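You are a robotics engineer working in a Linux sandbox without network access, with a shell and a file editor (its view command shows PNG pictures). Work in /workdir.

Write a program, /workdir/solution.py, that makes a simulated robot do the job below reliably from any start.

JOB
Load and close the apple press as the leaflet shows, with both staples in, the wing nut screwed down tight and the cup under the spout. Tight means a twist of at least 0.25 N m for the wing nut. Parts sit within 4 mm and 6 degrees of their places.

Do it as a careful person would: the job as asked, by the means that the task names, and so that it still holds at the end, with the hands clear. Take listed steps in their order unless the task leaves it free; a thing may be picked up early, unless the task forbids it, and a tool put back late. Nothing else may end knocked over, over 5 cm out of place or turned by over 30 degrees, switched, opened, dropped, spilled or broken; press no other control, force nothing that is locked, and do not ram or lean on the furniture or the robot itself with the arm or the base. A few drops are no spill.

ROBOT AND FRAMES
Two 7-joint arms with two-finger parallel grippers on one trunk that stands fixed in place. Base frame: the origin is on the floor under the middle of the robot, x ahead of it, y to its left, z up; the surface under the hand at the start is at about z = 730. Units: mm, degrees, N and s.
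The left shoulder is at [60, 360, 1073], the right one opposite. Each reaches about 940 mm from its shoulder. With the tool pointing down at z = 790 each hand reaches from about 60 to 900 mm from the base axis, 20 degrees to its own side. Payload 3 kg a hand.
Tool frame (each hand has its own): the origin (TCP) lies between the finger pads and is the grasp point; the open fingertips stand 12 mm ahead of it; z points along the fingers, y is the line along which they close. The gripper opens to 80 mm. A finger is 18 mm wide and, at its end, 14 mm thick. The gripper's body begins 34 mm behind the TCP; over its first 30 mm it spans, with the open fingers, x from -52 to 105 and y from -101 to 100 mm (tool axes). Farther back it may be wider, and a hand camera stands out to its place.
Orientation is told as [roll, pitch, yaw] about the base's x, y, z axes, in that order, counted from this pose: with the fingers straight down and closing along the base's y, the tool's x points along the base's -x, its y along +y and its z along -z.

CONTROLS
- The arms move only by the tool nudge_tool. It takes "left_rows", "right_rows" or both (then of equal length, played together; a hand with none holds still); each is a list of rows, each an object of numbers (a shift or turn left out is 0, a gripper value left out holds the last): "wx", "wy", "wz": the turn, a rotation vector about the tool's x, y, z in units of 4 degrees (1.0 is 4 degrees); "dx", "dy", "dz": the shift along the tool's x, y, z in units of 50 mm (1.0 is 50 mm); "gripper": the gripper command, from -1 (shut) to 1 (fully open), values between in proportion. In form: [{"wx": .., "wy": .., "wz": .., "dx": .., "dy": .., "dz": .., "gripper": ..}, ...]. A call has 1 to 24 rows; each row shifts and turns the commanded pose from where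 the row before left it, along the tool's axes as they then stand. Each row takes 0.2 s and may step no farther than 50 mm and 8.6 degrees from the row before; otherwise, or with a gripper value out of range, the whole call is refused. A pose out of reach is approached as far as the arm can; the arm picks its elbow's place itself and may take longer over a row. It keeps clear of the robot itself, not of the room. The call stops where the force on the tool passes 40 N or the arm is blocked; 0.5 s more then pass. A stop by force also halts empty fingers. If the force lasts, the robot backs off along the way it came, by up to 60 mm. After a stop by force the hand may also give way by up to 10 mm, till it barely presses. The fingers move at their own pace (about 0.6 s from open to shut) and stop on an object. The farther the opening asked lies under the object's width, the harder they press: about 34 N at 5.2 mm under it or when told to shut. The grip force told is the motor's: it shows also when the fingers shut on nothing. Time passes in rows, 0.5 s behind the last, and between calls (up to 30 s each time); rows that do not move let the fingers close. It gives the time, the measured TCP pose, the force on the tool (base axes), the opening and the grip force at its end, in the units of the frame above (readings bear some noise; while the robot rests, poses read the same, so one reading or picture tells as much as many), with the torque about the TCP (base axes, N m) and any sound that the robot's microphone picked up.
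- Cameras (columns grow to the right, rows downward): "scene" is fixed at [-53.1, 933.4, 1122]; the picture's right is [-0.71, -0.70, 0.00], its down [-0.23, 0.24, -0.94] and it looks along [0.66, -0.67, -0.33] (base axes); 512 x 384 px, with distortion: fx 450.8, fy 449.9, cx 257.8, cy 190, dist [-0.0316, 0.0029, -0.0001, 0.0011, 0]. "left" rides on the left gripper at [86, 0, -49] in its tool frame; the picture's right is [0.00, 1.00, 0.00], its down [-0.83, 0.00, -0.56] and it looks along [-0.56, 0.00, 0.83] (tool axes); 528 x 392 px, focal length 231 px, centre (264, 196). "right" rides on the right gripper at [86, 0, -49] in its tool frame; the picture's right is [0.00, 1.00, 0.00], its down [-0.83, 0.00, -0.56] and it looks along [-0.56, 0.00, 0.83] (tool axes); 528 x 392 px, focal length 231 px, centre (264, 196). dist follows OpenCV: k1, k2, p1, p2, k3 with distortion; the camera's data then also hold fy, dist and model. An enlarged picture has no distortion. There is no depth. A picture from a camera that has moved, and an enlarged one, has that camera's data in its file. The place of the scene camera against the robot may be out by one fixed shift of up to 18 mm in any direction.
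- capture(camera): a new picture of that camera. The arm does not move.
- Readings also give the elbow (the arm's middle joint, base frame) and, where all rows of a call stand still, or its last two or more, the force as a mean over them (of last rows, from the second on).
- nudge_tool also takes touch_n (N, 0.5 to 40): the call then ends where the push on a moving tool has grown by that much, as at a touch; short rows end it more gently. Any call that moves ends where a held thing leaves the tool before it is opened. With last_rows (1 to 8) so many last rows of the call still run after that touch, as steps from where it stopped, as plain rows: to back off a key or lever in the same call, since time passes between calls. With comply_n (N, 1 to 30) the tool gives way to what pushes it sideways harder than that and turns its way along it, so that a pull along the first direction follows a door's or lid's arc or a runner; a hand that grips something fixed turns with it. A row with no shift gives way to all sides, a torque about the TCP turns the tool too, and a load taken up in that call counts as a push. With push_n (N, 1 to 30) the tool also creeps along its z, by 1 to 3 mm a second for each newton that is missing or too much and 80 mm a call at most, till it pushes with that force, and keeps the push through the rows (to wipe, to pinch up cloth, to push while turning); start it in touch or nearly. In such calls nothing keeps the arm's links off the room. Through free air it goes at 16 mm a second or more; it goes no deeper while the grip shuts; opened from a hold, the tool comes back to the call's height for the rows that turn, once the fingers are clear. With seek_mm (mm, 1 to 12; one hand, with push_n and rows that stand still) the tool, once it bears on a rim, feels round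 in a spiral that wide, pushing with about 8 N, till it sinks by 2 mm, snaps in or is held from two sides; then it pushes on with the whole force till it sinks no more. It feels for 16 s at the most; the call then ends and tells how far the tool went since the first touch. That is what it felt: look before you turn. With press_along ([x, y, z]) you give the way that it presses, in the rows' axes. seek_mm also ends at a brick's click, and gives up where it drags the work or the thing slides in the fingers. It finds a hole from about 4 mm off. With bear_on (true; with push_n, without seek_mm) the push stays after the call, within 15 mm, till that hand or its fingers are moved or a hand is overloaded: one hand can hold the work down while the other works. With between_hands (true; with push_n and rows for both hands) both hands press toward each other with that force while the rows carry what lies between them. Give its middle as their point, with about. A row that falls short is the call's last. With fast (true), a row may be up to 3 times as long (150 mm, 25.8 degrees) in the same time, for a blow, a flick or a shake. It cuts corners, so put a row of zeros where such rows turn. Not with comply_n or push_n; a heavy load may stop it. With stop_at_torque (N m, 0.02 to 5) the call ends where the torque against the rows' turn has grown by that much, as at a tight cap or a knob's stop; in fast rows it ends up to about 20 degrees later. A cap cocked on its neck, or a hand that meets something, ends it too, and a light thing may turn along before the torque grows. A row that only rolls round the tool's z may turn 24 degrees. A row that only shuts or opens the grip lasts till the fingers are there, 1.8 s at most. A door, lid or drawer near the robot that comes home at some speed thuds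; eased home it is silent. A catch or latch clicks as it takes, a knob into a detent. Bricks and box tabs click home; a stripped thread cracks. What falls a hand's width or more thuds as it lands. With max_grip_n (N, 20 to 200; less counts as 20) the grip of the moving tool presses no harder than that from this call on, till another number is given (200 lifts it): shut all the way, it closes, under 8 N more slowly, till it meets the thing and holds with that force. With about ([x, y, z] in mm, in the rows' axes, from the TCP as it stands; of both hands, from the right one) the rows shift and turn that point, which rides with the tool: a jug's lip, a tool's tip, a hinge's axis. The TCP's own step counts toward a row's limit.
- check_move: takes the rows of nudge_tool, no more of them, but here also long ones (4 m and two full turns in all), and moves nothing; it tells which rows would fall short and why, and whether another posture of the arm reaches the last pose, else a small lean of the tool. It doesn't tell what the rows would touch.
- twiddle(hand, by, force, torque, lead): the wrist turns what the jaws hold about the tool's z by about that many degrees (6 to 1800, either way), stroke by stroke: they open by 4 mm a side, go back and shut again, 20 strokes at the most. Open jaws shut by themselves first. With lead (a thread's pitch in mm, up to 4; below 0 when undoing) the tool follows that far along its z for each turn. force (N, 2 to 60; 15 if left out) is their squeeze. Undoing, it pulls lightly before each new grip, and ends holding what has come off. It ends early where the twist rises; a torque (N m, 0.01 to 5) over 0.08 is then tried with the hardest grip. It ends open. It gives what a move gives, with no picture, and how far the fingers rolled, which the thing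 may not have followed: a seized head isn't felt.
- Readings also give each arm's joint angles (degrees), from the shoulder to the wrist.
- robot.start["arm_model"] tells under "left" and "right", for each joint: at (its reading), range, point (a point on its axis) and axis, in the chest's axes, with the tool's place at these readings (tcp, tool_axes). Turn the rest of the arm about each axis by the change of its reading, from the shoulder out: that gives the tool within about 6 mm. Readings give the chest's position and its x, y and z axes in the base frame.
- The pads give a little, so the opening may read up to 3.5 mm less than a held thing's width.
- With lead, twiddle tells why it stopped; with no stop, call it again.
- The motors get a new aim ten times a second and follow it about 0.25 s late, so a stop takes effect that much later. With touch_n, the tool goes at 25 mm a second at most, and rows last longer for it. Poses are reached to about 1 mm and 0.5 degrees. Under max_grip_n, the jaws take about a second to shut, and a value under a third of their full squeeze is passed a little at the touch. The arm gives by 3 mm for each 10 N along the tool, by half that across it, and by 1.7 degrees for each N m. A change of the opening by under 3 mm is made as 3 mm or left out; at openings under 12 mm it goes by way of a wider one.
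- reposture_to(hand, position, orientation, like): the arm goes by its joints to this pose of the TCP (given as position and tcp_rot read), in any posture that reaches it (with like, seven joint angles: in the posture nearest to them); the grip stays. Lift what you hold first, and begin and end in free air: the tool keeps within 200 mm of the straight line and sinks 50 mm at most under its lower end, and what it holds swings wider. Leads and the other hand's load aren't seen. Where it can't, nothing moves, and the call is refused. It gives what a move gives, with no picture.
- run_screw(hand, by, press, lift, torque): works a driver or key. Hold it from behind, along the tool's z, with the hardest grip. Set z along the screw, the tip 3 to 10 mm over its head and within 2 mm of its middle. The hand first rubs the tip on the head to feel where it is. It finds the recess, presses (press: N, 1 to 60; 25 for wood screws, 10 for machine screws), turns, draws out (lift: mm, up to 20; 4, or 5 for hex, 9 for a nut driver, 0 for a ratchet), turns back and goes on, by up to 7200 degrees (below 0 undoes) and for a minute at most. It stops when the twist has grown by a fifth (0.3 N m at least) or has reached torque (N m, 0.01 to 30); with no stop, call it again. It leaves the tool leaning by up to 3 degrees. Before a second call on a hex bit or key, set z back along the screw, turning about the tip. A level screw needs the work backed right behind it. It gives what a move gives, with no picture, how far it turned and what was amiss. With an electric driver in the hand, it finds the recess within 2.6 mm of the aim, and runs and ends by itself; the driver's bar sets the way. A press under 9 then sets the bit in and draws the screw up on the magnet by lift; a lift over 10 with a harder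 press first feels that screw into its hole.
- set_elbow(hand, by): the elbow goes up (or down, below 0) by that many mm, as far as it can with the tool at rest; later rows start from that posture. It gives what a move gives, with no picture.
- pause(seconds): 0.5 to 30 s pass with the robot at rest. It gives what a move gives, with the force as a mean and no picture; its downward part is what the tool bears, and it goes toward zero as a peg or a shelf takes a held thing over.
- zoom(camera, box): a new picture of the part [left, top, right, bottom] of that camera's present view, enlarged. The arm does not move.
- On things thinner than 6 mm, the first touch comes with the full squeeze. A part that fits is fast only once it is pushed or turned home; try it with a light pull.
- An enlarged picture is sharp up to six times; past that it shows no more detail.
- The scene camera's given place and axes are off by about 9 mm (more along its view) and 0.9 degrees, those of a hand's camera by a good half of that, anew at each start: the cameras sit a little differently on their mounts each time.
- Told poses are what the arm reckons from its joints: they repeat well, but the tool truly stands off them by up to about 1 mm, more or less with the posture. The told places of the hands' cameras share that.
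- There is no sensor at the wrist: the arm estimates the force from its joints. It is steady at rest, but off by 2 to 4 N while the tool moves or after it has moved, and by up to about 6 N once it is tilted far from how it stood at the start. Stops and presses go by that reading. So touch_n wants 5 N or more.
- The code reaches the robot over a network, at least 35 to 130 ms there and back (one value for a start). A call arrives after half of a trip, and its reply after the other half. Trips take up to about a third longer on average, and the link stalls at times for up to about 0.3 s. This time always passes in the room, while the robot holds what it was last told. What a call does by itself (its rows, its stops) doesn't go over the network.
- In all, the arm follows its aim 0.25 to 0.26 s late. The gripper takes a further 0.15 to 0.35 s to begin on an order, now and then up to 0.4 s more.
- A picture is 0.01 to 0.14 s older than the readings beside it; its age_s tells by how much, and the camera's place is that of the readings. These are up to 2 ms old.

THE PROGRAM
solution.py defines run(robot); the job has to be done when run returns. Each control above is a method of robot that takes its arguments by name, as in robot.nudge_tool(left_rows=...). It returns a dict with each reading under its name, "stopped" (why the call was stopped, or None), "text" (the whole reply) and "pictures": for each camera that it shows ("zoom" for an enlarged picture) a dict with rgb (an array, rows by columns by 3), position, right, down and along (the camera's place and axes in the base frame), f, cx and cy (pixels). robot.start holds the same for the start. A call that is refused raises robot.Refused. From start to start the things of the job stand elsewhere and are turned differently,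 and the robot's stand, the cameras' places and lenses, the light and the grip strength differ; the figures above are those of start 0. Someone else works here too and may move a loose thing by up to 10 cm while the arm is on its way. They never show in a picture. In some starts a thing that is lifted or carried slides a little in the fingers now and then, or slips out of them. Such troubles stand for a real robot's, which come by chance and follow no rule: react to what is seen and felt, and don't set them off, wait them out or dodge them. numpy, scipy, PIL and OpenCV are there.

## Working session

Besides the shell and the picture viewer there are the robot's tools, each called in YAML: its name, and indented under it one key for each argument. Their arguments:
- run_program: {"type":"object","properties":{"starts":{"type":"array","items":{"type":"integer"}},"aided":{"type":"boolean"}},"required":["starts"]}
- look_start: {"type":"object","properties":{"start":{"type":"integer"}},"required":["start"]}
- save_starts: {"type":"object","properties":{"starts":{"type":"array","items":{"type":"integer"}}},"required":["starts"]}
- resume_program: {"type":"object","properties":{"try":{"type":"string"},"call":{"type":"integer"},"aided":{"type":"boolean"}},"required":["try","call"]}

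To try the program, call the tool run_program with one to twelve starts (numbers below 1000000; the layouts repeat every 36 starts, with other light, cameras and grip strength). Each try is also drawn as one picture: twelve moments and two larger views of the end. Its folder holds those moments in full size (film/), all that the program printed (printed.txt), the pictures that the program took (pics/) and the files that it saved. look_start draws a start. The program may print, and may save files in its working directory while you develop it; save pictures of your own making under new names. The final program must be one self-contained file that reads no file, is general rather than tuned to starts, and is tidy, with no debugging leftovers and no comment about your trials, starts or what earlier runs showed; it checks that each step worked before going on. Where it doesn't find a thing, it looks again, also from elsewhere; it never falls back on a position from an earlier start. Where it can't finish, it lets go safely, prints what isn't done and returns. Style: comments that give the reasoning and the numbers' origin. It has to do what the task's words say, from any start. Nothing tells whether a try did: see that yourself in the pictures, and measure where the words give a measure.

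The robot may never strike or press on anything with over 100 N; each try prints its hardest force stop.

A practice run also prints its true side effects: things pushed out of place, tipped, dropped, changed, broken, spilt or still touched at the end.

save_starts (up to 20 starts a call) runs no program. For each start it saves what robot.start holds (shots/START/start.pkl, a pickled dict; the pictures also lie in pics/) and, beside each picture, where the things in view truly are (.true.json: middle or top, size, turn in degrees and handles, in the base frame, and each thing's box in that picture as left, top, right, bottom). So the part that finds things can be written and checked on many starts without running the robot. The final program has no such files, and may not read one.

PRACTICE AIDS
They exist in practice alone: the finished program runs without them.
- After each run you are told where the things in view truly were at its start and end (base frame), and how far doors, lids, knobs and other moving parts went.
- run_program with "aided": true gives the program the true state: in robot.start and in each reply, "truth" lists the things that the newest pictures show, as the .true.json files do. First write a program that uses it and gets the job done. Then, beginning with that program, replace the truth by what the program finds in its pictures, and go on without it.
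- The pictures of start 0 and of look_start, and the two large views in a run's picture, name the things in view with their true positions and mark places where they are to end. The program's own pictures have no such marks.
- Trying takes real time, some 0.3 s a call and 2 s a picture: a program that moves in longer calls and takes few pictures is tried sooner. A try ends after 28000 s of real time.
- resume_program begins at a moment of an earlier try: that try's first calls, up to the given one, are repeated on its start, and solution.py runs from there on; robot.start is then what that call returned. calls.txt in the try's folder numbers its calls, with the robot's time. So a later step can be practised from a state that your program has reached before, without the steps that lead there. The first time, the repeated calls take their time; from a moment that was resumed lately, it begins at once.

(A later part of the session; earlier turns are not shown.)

View /workdir/runs/019_start43/film.png

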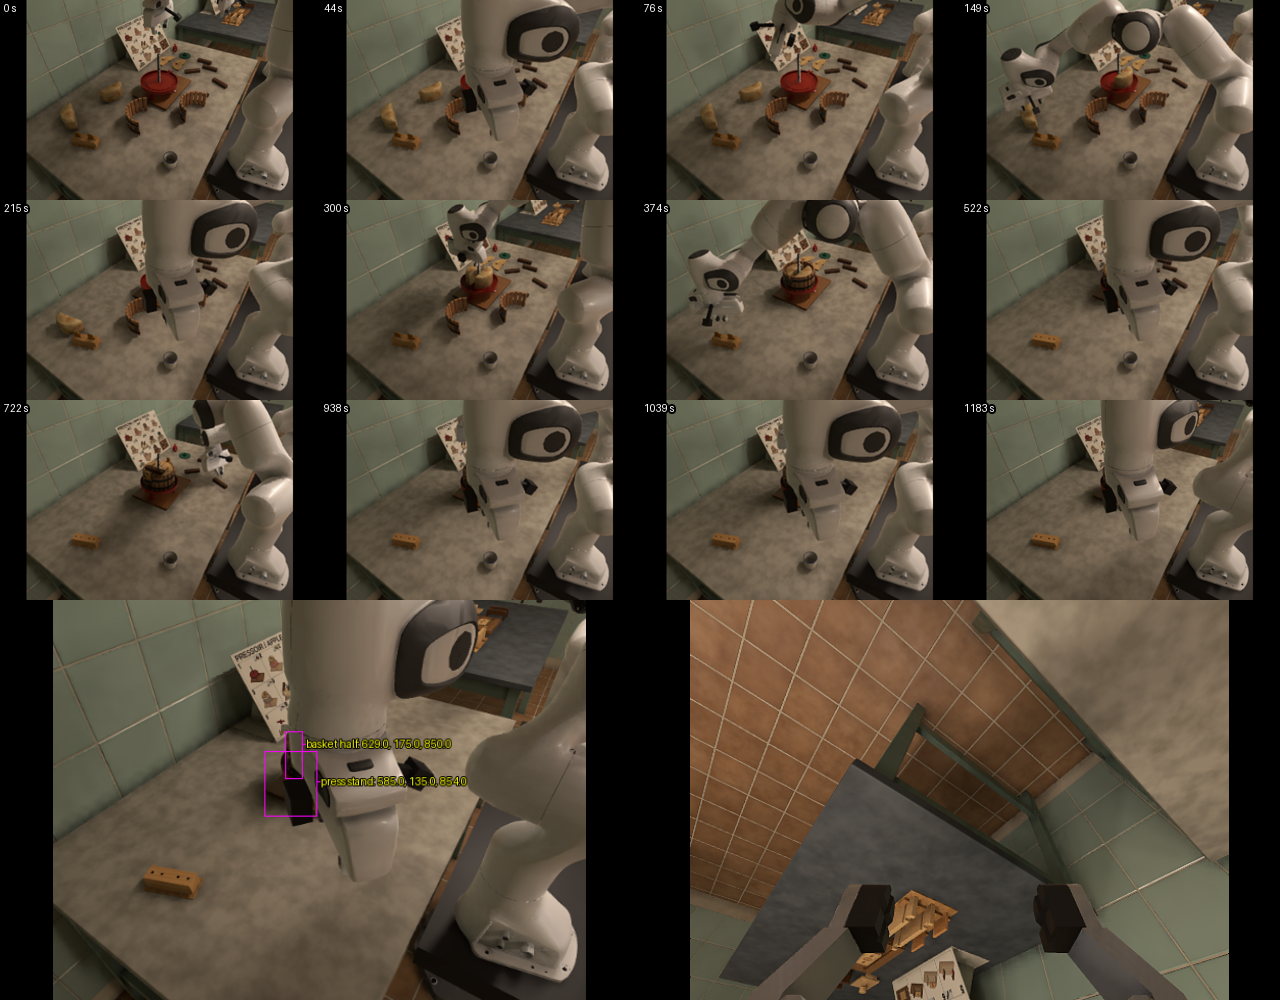

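```bash
cd /workdir && wc -l dev/src/*.py dev/dev.py
```

```text
  197 dev/src/10_geometry.py
  274 dev/src/20_parts.py
  380 dev/src/30_planning.py
  116 dev/src/40_hands.py
  342 dev/src/50_vision.py
  389 dev/src/60_job.py
   74 dev/dev.py
 1772 total
```

```bash
cd /workdir && cat dev/src/10_geometry.py dev/src/20_parts.py
```

```text
"""Loads and closes the apple press with two arms, guided by the hand cameras.

The parts are found in a survey of the table and measured by fitting solid models to
the edges in the pictures. A planner picks hand and grip for each part; the screw
stands high above most places, so the hand mostly has to lean. A part that no grip
takes straight to its place is put down on a free spot first. Each part is looked at
before the grip, in the hand, and in its place. Units: mm, degrees, N.
"""
import itertools
from collections import Counter
from dataclasses import dataclass, replace
from functools import cached_property

import cv2
import numpy as np
from numpy.linalg import inv, norm
from scipy.ndimage import maximum_filter1d
from scipy.spatial import ConvexHull, cKDTree
from scipy.spatial.transform import Rotation

HANDS = ("left", "right")
TABLE = 730.0  # height of the table, from the task


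class Trouble(Exception):
    """A step did not work; the text tells what was seen or felt."""


class Lost(Trouble):
    """A thing has to be looked for anew."""

    def __init__(self, thing, how="is no longer where it was"):
        super().__init__(f"the {thing.kind.name} {how}")
        self.thing = thing


# ---------------------------------------------------------------- frames and solids

def rot(vector):
    return Rotation.from_rotvec(vector, degrees=True).as_matrix()


def rotvec(matrix):
    return Rotation.from_matrix(matrix).as_rotvec(degrees=True)


def frame(position=(0, 0, 0), axes=np.eye(3)):
    pose = np.eye(4)
    pose[:3, :3], pose[:3, 3] = axes, position
    return pose


def upright(x, y, z, yaw):
    return frame((x, y, z), rot([0, 0, yaw]))


def twist(step):
    """The frame for three shifts and three turns."""
    return frame(step[:3], rot(step[3:6]))


def apply(pose, points):
    return np.asarray(points, float) @ pose[:3, :3].T + pose[:3, 3]


def shifted(pose, x=0.0, y=0.0, z=0.0):
    return frame((x, y, z)) @ pose


def at_height(pose, z):
    return shifted(pose, z=z - pose[2, 3])


def yaw_of(pose):
    return np.degrees(np.arctan2(pose[1, 0] - pose[0, 1], pose[0, 0] + pose[1, 1]))


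def tilt_of(pose):
    return np.degrees(np.arccos(np.clip(pose[2, 2], -1, 1)))


def wrap(angle, period=360.0):
    return (angle + period / 2) % period - period / 2


def between(start, end, share):
    turn = rot(share * rotvec(end[:3, :3] @ start[:3, :3].T))
    return frame(start[:3, 3] + share * (end[:3, 3] - start[:3, 3]), turn @ start[:3, :3])


def apart(first, second):
    """Distance and angle between two frames."""
    return norm(first[:3, 3] - second[:3, 3]), norm(rotvec(first[:3, :3].T @ second[:3, :3]))


def box(x0, x1, y0, y1, z0, z1):
    return np.array(list(itertools.product((x0, x1), (y0, y1), (z0, z1))), float)


def arc(radius, z, first, last, count, x=0.0, y=0.0):
    angle = np.radians(np.linspace(first, last, count))
    return np.c_[x + radius * np.cos(angle), y + radius * np.sin(angle), np.full(count, float(z))]


def circle(radius, z, x=0.0, y=0.0, count=36):
    return arc(radius, z, 0, 360 - 360 / count, count, x, y)


def lathe(profile, x=0.0, y=0.0, count=36):
    return np.vstack([circle(radius, z, x, y, count) for radius, z in profile])


def segment(radius, chord, z, count=19):
    """The outline of the part of a disc that lies beyond y = chord."""
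    first = np.degrees(np.arcsin(chord / radius))
    return arc(radius, z, first, 180 - first, count)


class Solid:
    """The convex hull of some points; a plain one hides things but shows no edges."""

    def __init__(self, points, plain=False):
        hull = ConvexHull(points)
        faces = hull.equations
        self.corners = hull.points[hull.vertices]
        self.triangles = hull.points[hull.simplices]
        self.planes = faces[np.unique(np.round(faces, 4), axis=0, return_index=True)[1]]
        self.middle = self.corners.mean(0)
        self.radius = norm(self.corners - self.middle, axis=1).max()
        edges = [[*hull.points[np.delete(hull.simplices[i], k)], faces[i, :3], faces[j, :3]]
                 for i in range(len(faces)) for k, j in enumerate(hull.neighbors[i])
                 if j > i and faces[i, :3] @ faces[j, :3] < 0.99999 and not plain]
        self.edges = np.array(edges).reshape(-1, 4, 3)  # two ends, two face normals

    def surface(self, gap):
        """Points all over the solid, about gap apart."""
        points = []
        for a, b, c in self.triangles:
            count = int(np.ceil(max(norm(a - b), norm(b - c), norm(c - a)) / gap)) * 2
            i, j = np.tril_indices(count + 1)
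            points.append(a + np.outer(i, b - a) / count + np.outer(j, c - b) / count)
        points = np.vstack([self.corners] + points)
        keep = np.unique(np.round(points / gap), axis=0, return_index=True)[1]
        return points[np.union1d(keep, np.arange(len(self.corners)))]


class Shape:
    """Convex solids, and closed lines drawn on their level faces (holes, rims, the cup's ring)."""

    def __init__(self, solids, lines=()):
        self.solids = solids
        self.corners = np.vstack([solid.corners for solid in solids])
        self.middle = (self.corners.min(0) + self.corners.max(0)) / 2
        self.radius = norm(self.corners - self.middle, axis=1).max()
        drawn = [np.stack([line, np.roll(line, 1, 0), 0 * line + [0, 0, 1], 0 * line], 1) for line in lines]
        self.edges = np.vstack([solid.edges for solid in solids] + drawn)

    def surface(self, gap):
        return np.vstack([solid.surface(gap) for solid in self.solids])

    def hides(self, eye, points, swell=-0.15):
        """Which points lie behind the shape, grown by swell, as seen from the eye."""
        hidden = np.zeros(len(points), bool)
        length = norm(points - eye, axis=1)
        rays = (points - eye) / length[:, None]
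        for solid in self.solids:
            middle = solid.middle - eye
            near = np.flatnonzero(~hidden & (middle @ middle - (rays @ middle) ** 2 < (solid.radius + 5) ** 2))
            if len(near):
                slope = rays[near] @ solid.planes[:, :3].T + 1e-12
                reach = (swell - solid.planes[:, :3] @ eye - solid.planes[:, 3]) / slope
                enters = np.where(slope < 0, reach, 0).max(1)
                leaves = np.where(slope > 0, reach, np.inf).min(1)
                hidden[near] = enters < np.minimum(leaves, length[near] - 0.4)
        return hidden

    def outline(self, eye, gap):
        """Points on the silhouette and the creases in sight, with their directions.

        They are gap radians apart as seen from the eye, or more where that gives over 600.
        """
        a, b, first, second = self.edges.transpose(1, 0, 2)
        front, back = ((eye - a) * first).sum(1) > 0, ((eye - a) * second).sum(1) > 0
        shown = (front != back) | (front & ((first * second).sum(1) < 0.5))
        a, b = a[shown], b[shown]
        length = norm(np.cross(a - eye, b - eye), axis=1) / (((a + b) / 2 - eye) ** 2).sum(1)
        ends = np.cumsum(length)
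        along = np.arange(gap / 2, ends[-1], max(gap, ends[-1] / 600))
        k = np.searchsorted(ends, along)
        points = b[k] - (b - a)[k] * ((ends[k] - along) / length[k])[:, None]
        seen = ~self.hides(eye, points)
        return points[seen], ((b - a) / norm(b - a, axis=1)[:, None])[k[seen]]

    def holds(self, points, swell):
        """Which points lie in the shape, grown by swell."""
        return np.any([(points @ solid.planes[:, :3].T + solid.planes[:, 3]).max(-1) < swell
                       for solid in self.solids], 0)

# ---------------------------------------------------------------- the parts
# Sizes are measured in enlarged pictures of the parts. Each frame lies on the part's
# foot; for half-round parts in the middle of the full circle, the part towards +y.
# The stand's frame lies on the table under the screw, x towards the spout.

BASE_TOP, TRAY_FLOOR, DISC_TOP, SCREW_TOP = 18.0, 76.0, 80.0, 248.0
BAG_HEIGHT, BASKET_HEIGHT, LUG_TOP = 74.0, 88.0, 74.0
BOARD_THICKNESS, BLOCK_HEIGHT, PLATE_HEIGHT = 12.0, 22.0, 20.0
STAVE_PITCH, HOLE_X, HOLE_Y, RING_X = 16.15, 95.0, 12.0, 146.4
PRONG, HOLDER_TOP, HOLDER_SEAT = 30.0, 34.0, 31.0


def stand_shape():
    return Shape([Solid(box(-109.2, 189.4, -109.4, 109.4, 0, BASE_TOP - 0.6)),
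                  Solid(lathe([(103, 72), (103, 89.8)], count=48)),
                  Solid(box(102, 129, -12, 12, 70.4, 89.8)),
                  Solid(lathe([(7.9, DISC_TOP), (7.9, SCREW_TOP - 2.5), (6, SCREW_TOP - 0.5)], count=20))],
                 [circle(28.2, BASE_TOP, RING_X), circle(31.3, BASE_TOP, RING_X), circle(98.9, 90, count=48)])


def bag_shape():
    profile = [(67, 17, 0), (71, 15, 6), (71.6, 14.8, 20), (71.4, 15, 66), (68.3, 16.1, 71), (65, 17.2, 73.3),
               (60, 21, BAG_HEIGHT)]
    return Shape([Solid(np.vstack([segment(*ring) for ring in profile]))])


def basket_shape():
    staves = [Solid(apply(upright(0, 0, 0, 90 + k * STAVE_PITCH), box(75.3, 83, -8.6, 8.6, 0, BASKET_HEIGHT - 0.2)))
              for k in range(-5, 6)]
    lugs = [Solid(box(83, 103.8, 4.1, 19.7, 58, LUG_TOP) * [side, 1, 1]) for side in (1, -1)]
    return Shape(staves + lugs, [circle(3.5, LUG_TOP + 0.2, side * HOLE_X, HOLE_Y, 16) for side in (1, -1)])


def staple_shape():
    prongs = [Solid(lathe([(1.1, 0), (2.4, 5), (2.4, PRONG + 1)], y=side * 11.6, count=12)) for side in (1, -1)]
    return Shape(prongs + [Solid(box(-3.5, 3.5, -15.6, 15.6, PRONG + 0.9, PRONG + 6)),
                           Solid(box(-1.9, 1.9, -10.7, 10.7, PRONG + 6, PRONG + 30))])


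def holder_shape():
    return Shape([Solid(box(-18, 18, -55, 55, 0, HOLDER_TOP - 0.5)), Solid(box(-28, 28, -60, 60, 0, 2.5))])


def board_shape():
    plank = np.vstack([segment(73.8, 2.2, z) for z in (0, BOARD_THICKNESS - 0.4)])
    return Shape([Solid(plank), Solid(box(-19.6, 19.6, 34.4, 48.5, BOARD_THICKNESS - 0.4, 27.2))])


def block_shape():
    return Shape([Solid(box(-11.7, 11.7, -49.5, 49.5, 0, BLOCK_HEIGHT - 0.4))])


def plate_shape():
    return Shape([Solid(lathe([(44.1, 0), (44.1, 5.6)])), Solid(lathe([(17, 5.6), (17, PLATE_HEIGHT)]))],
                 [circle(8.8, PLATE_HEIGHT + 0.2)])


def nut_shape():
    wings = [Solid(lathe([(radius, side * a), (radius, side * b)], count=16)[:, [2, 0, 1]] + [0, 0, 18])
             for side in (1, -1) for radius, a, b in ((5.6, 17, 45), (8.4, 45, 58))]
    return Shape([Solid(lathe([(18, 0), (18, 30)]))] + wings, [circle(8, 30.2)])


def cup_shape():
    return Shape([Solid(lathe([(22.9, 0), (27.1, 44.5)]))], [circle(23.9, 44.7)])


def leaflet_shape():
    # An A3 card that leans back on a prop; x runs along its lower edge, y backwards.
    return Shape([Solid(np.vstack([box(-211, 211, -88, -86, 0, 0), box(-211, 211, 58, 60, 258, 258)])),
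                  Solid(np.vstack([box(-200, 200, -80, 88, 0, 0), box(-200, 200, 56, 57, 248, 248)]), plain=True)])


# ---------------------------------------------------------------- the gripper and its grips

DOWN = np.diag([-1.0, 1.0, -1.0])  # the tool's axes at roll = pitch = yaw = 0
CAMERA = frame((86, 0, -49), Rotation.from_matrix([[0, -0.827, -0.562], [1, 0, 0], [0, -0.562, 0.827]]).as_matrix())

# Tool frame; from the task's figures and from pictures taken by the other hand.
# A finger's y counts from its pad.
FINGER = Shape([Solid(box(-8.6, 8.6, 0, 9.5, -6, 9.6)), Solid(box(-8.6, 8.6, 9.6, 14.5, -6, 9.6)),
                Solid(np.vstack([box(-8.6, 8.6, 8.4, 15.9, -6, -6), box(-11, 11, 17.5, 25, -23.4, -23.4)])),
                Solid(box(-11, 11, 12.5, 25, -40, -23.4), plain=True)])
HOUSING = Shape([Solid(np.vstack([box(-19, 19, -102, 101, -35, -35), box(-25, 25, -104, 101, -112, -112)])),
                 Solid(box(-52, -28, -17, 17, -77, -40)),
                 Solid(box(74, 108, -14, 14, -70, -33)),
                 Solid(np.vstack([box(74, 80, -5, 5, -68, -56), box(22, 28, -5, 5, -108, -96)])),
                 Solid(lathe([(46, -105), (46, -260)], count=12)),
                 Solid(box(-40, 40, -90, -40, -152, -108))])
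FINGER_POINTS = np.vstack([FINGER.surface(4), Solid(box(-9, 9, 0, 14, 9, 12)).surface(4)])  # it touches 12 mm ahead
HOUSING_POINTS = HOUSING.surface(9)


def finger_points(opening):
    one = FINGER_POINTS + [0, opening / 2, 0]
    return np.vstack([one, one * [1, -1, 1]])


def tool_axes(heading, lean, roll=0.0):
    """The hand leans towards the heading, the camera on its upper side; below 0 away from it."""
    return rot([0, 0, heading]) @ rot([roll, 0, 0]) @ rot([0, lean, 0]) @ DOWN


class Grip:
    """A way to hold a part: the tool's frame in the part's. Low cost means a surer hold.

    A grip that is rolled or skewed against the part's faces gets to more places. The part
    then turns to lie flat on the pads (seated), so such a grip is not exact.
    """

    def __init__(self, x, y, tip, heading, lean, width, cost=0.0, roll=0.0, skew=0.0, exact=True):
        # tip is the height of the fingers' lowest corner: 12 mm ahead of the TCP, 9 mm aside.
        depth = 12 * np.cos(np.radians(lean)) + 9 * abs(np.sin(np.radians(lean)))
        self.tool = frame((x, y, tip + depth), tool_axes(heading + skew, lean, roll))
        self.seated = frame((x, y, tip + depth), tool_axes(heading, lean))
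        self.swing = upright(x, y, 0, skew) @ frame((-x, -y, 0))  # of the part, while the jaws shut
        self.width, self.lean, self.roll, self.skew = width, lean, roll, skew
        self.span = width / np.cos(np.radians(skew)) + 18 * np.tan(np.radians([abs(skew), abs(roll)])).sum()
        self.exact = exact and not roll and not skew
        self.cost = cost + abs(lean) / 60 + abs(roll) / 8 + abs(skew) / 18


def bag_grips():
    # Across the bag. At the press the inner finger has to pass the screw, hence off the middle.
    for x, heading, lean in itertools.product((0, 26, -26), (0, 180), (0, 15, -15, 25, -25, 35, 45)):
        back = np.sqrt(72 ** 2 - max(abs(x) - 9, 0) ** 2)
        yield Grip(x, (15 + back) / 2, 46 + max(lean - 30, 0) / 4, heading, lean, back - 15, abs(x) / 40)
    # At the edge of the reach also nearer to an end, where the two faces are askew anyway.
    for x, heading, lean in itertools.product((0, 26, -26, 44, -44), (0, 180), (0, -30, 30, 45)):
        back, wedge = np.sqrt(72 ** 2 - x ** 2), np.degrees(np.arcsin(x / 72)) / 2
        for roll, skew in itertools.product((0, 12, -12, 22, -22), (0, 15, -15, 30, -30)):
            yield Grip(x, (15 + back) / 2, 54, heading, lean, back - 14, abs(x) / 25, roll, skew - wedge, exact=False)


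def basket_grips():
    # On the top of one stave; the middle ones carry the half in balance.
    for k, flip, lean in itertools.product(range(-4, 5), (0, 180), (0, -25, 25, 45, 52)):
        x, y, _ = apply(upright(0, 0, 0, k * STAVE_PITCH), [0, 79.2, 0])
        yield Grip(x, y, BASKET_HEIGHT - (17 if lean > 40 else 20), k * STAVE_PITCH + flip, lean, 9, 0.15 * k * k)


def staple_grips():
    # By the tab's narrow sides the gripper's long body passes beside the screw.
    for x, heading, lean in itertools.product((2, -2), (0, 180), (0, -15, 20, 40)):
        yield Grip(x, 0, PRONG + 11, heading, lean, 22)
    for heading, lean in itertools.product((90, -90), (0, -25, 25, 45)):
        yield Grip(0, 0, PRONG + 11, heading, lean, 5, 1.0)


def board_grips():
    # By the handle, lengthwise or across.
    for flip, lean in itertools.product((0, 180), (0, -20, 20, -35, 35, 45)):
        yield Grip(0, 41.4, BOARD_THICKNESS + 2, 90 + flip, lean, 39.5)
        for x in (0, 10, -10):
            yield Grip(x, 41.4, BOARD_THICKNESS + 2, flip, lean, 14.5, 0.2 + abs(x) / 40)


def block_grips():
    for y, heading, lean in itertools.product((0, 14, -14, 26, -26), (90, -90), (0, -20, 20, -35, 35, 45)):
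        yield Grip(0, y, 3, heading, lean, 24, abs(y) / 40)
    # Next to the press or the leaflet, the gripper's long body has to turn or tilt away.
    for y, heading, lean, side in itertools.product((0, 32, -32), (90, -90), (0, -35, 35), (1, -1)):
        for roll, skew in ((0, 30), (0, 45), (15, 0), (15, 30), (-15, 30)):
            yield Grip(0, y, 13 if roll else 3, heading, lean, 24, abs(y) / 40, side * roll, side * skew)


def plate_grips():
    for heading, lean in itertools.product(range(0, 360, 30), (0, -20, 20, 35)):
        yield Grip(0, 0, 7.5, heading, lean, 34)


def nut_grips():
    # By the hub; the wings pass out between the fingers up to 40 degrees askew.
    for flip, askew, tip in itertools.product((0, 180), (0, 20, -20, 40, -40), (9, 18)):
        for lean, roll in ((0, 0), (-25, 0), (25, 0), (0, 15), (0, -15)):
            yield Grip(0, 0, tip, flip + askew, lean, 36, abs(askew) / 50 + (tip - 9) / 20, roll, exact=not lean)


def cup_grips():
    # A high grip, a little off the middle, keeps the hand clearer of the spout.
    for heading in range(0, 360, 15):
        for lean in (0, -15, -28, -40, 20, 40, 58):
            yield Grip(0, 0, 19, heading, lean, 52.5)
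        for lean in (0, -10, -21):
            yield Grip(*rot([0, 0, heading])[:2, 0] * -5, 33, heading, lean, 53.5, 0.6)


class Kind:
    """A sort of part.

    period is the turn after which it looks the same, 0 if it is round. tint is its colour
    against the table's (see tints_of), levels are the heights at which its section is telling,
    and yaws the turns in which it is looked for.
    """

    def __init__(self, name, shape, count, period, tint, levels, grips=(), yaws=None):
        self.name, self.shape, self.count, self.period = name, shape, count, period
        self.tint, self.levels, self.yaws = tint, levels, yaws or range(0, period or 10, 10)
        self.choices = list(itertools.product(HANDS, grips))
        self.points = shape.surface(9)

    def slack(self, shift):
        """The spread (see Body) of a part that stands level and may be off by about this much."""
        return shift, shift, 0, 0, 0, min(shift, 60 * shift / self.shape.radius) if self.period else 0


FINGERTIP = Kind("finger", FINGER, 2, 360, None, ())
STAND = Kind("stand", stand_shape(), 1, 360, (1.1, 0.18), (17, 86))
LEAFLET = Kind("leaflet", leaflet_shape(), 1, 360, None, (2,), yaws=range(-120, -55, 5))  # it faces its reader
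HOLDER = Kind("staple holder", holder_shape(), 1, 180, (0.23, 0.38), (33,))
BAG = Kind("bag", bag_shape(), 2, 360, (0.12, 0.26), (25, 62), bag_grips())
BASKET = Kind("basket half", basket_shape(), 2, 360, (0.25, 0.25), (40, 86), basket_grips())
STAPLE = Kind("staple", staple_shape(), 2, 180, (0.25, 0.6), (), staple_grips())
BOARD = Kind("board", board_shape(), 2, 360, (0.15, 0.29), (11,), board_grips())
BLOCK = Kind("block", block_shape(), 4, 180, (0.25, 0.15), (21,), block_grips())
PLATE = Kind("thrust plate", plate_shape(), 1, 0, (-0.55, 0.13), (5,), plate_grips())
NUT = Kind("wing nut", nut_shape(), 1, 180, (0.9, 0.08), (18,), nut_grips())
CUP = Kind("cup", cup_shape(), 1, 0, (-0.02, -0.07), (43,), cup_grips())


class Thing:
    """A part and where it is believed to be; place is set once it sits on the press."""

    def __init__(self, kind, pose):
        self.kind, self.pose, self.place, self.detours = kind, pose, None, 0

    def middle(self):
        return apply(self.pose, self.kind.shape.middle)

    def hides(self, eye, points):
        """Which points lie behind the thing, or within 1 mm of that."""
        hidden = np.zeros(len(points), bool)
        rays, middle = points - eye, self.middle() - eye
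        near = norm(np.cross(rays, middle), axis=1) < (self.kind.shape.radius + 1) * norm(rays, axis=1)
        if near.any():
            own = inv(self.pose)
            hidden[near] = self.kind.shape.hides(apply(own, eye), apply(own, points[near]), 1.0)
        return hidden


class Place:
    """Where a part goes, in the stand's frame.

    It comes in level from the offset entry, at the height rise above the place, and
    then sinks. fall is how far it may be let drop where the fingers find no room.
    """

    def __init__(self, kind, pose, entry=(0, 0), rise=20.0, fall=0.0, period=None):
        self.kind, self.pose, self.entry, self.rise, self.fall = kind, pose, entry, rise, fall
        self.period = kind.period if period is None else period

    def poses(self):
        return [self.pose @ upright(0, 0, 0, yaw) for yaw in range(0, 360, self.period or 30)]


def leaflet_steps():
    """The leaflet's steps 2 to 10; x and y are scaled off its view from above."""
    boards = DISC_TOP + BAG_HEIGHT
    lower = boards + BOARD_THICKNESS
    upper = lower + BLOCK_HEIGHT
    plate = upper + BLOCK_HEIGHT
    sides = (1, -1)
    return [[Place(BAG, upright(0, 0, DISC_TOP, 90 - 90 * s), (0, 45 * s), 25) for s in sides],
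            [Place(BASKET, upright(0, 0, TRAY_FLOOR, 90 - 90 * s), (0, 60 * s), 30, fall=14) for s in sides],
            [Place(STAPLE, upright(HOLE_X * s, 0, TRAY_FLOOR + LUG_TOP - PRONG, 0), (15 * s, 0), PRONG + 8)
             for s in sides],
            [Place(BOARD, upright(0, 0, boards, 90 - 90 * s), (0, 40 * s), 42) for s in sides],
            [Place(BLOCK, upright(40 * s, 0, lower, 0), (20 * s, 0), 28) for s in sides],
            [Place(BLOCK, upright(0, 30 * s, upper, 90), (0, 25 * s), 15) for s in sides],
            [Place(PLATE, upright(0, 0, plate, 0), rise=SCREW_TOP - plate + 8)],
            [Place(NUT, upright(0, 0, SCREW_TOP - 6, 0), rise=14, period=0)],
            [Place(CUP, upright(RING_X, 0, BASE_TOP, 0), (16, 0), 4)]]
```

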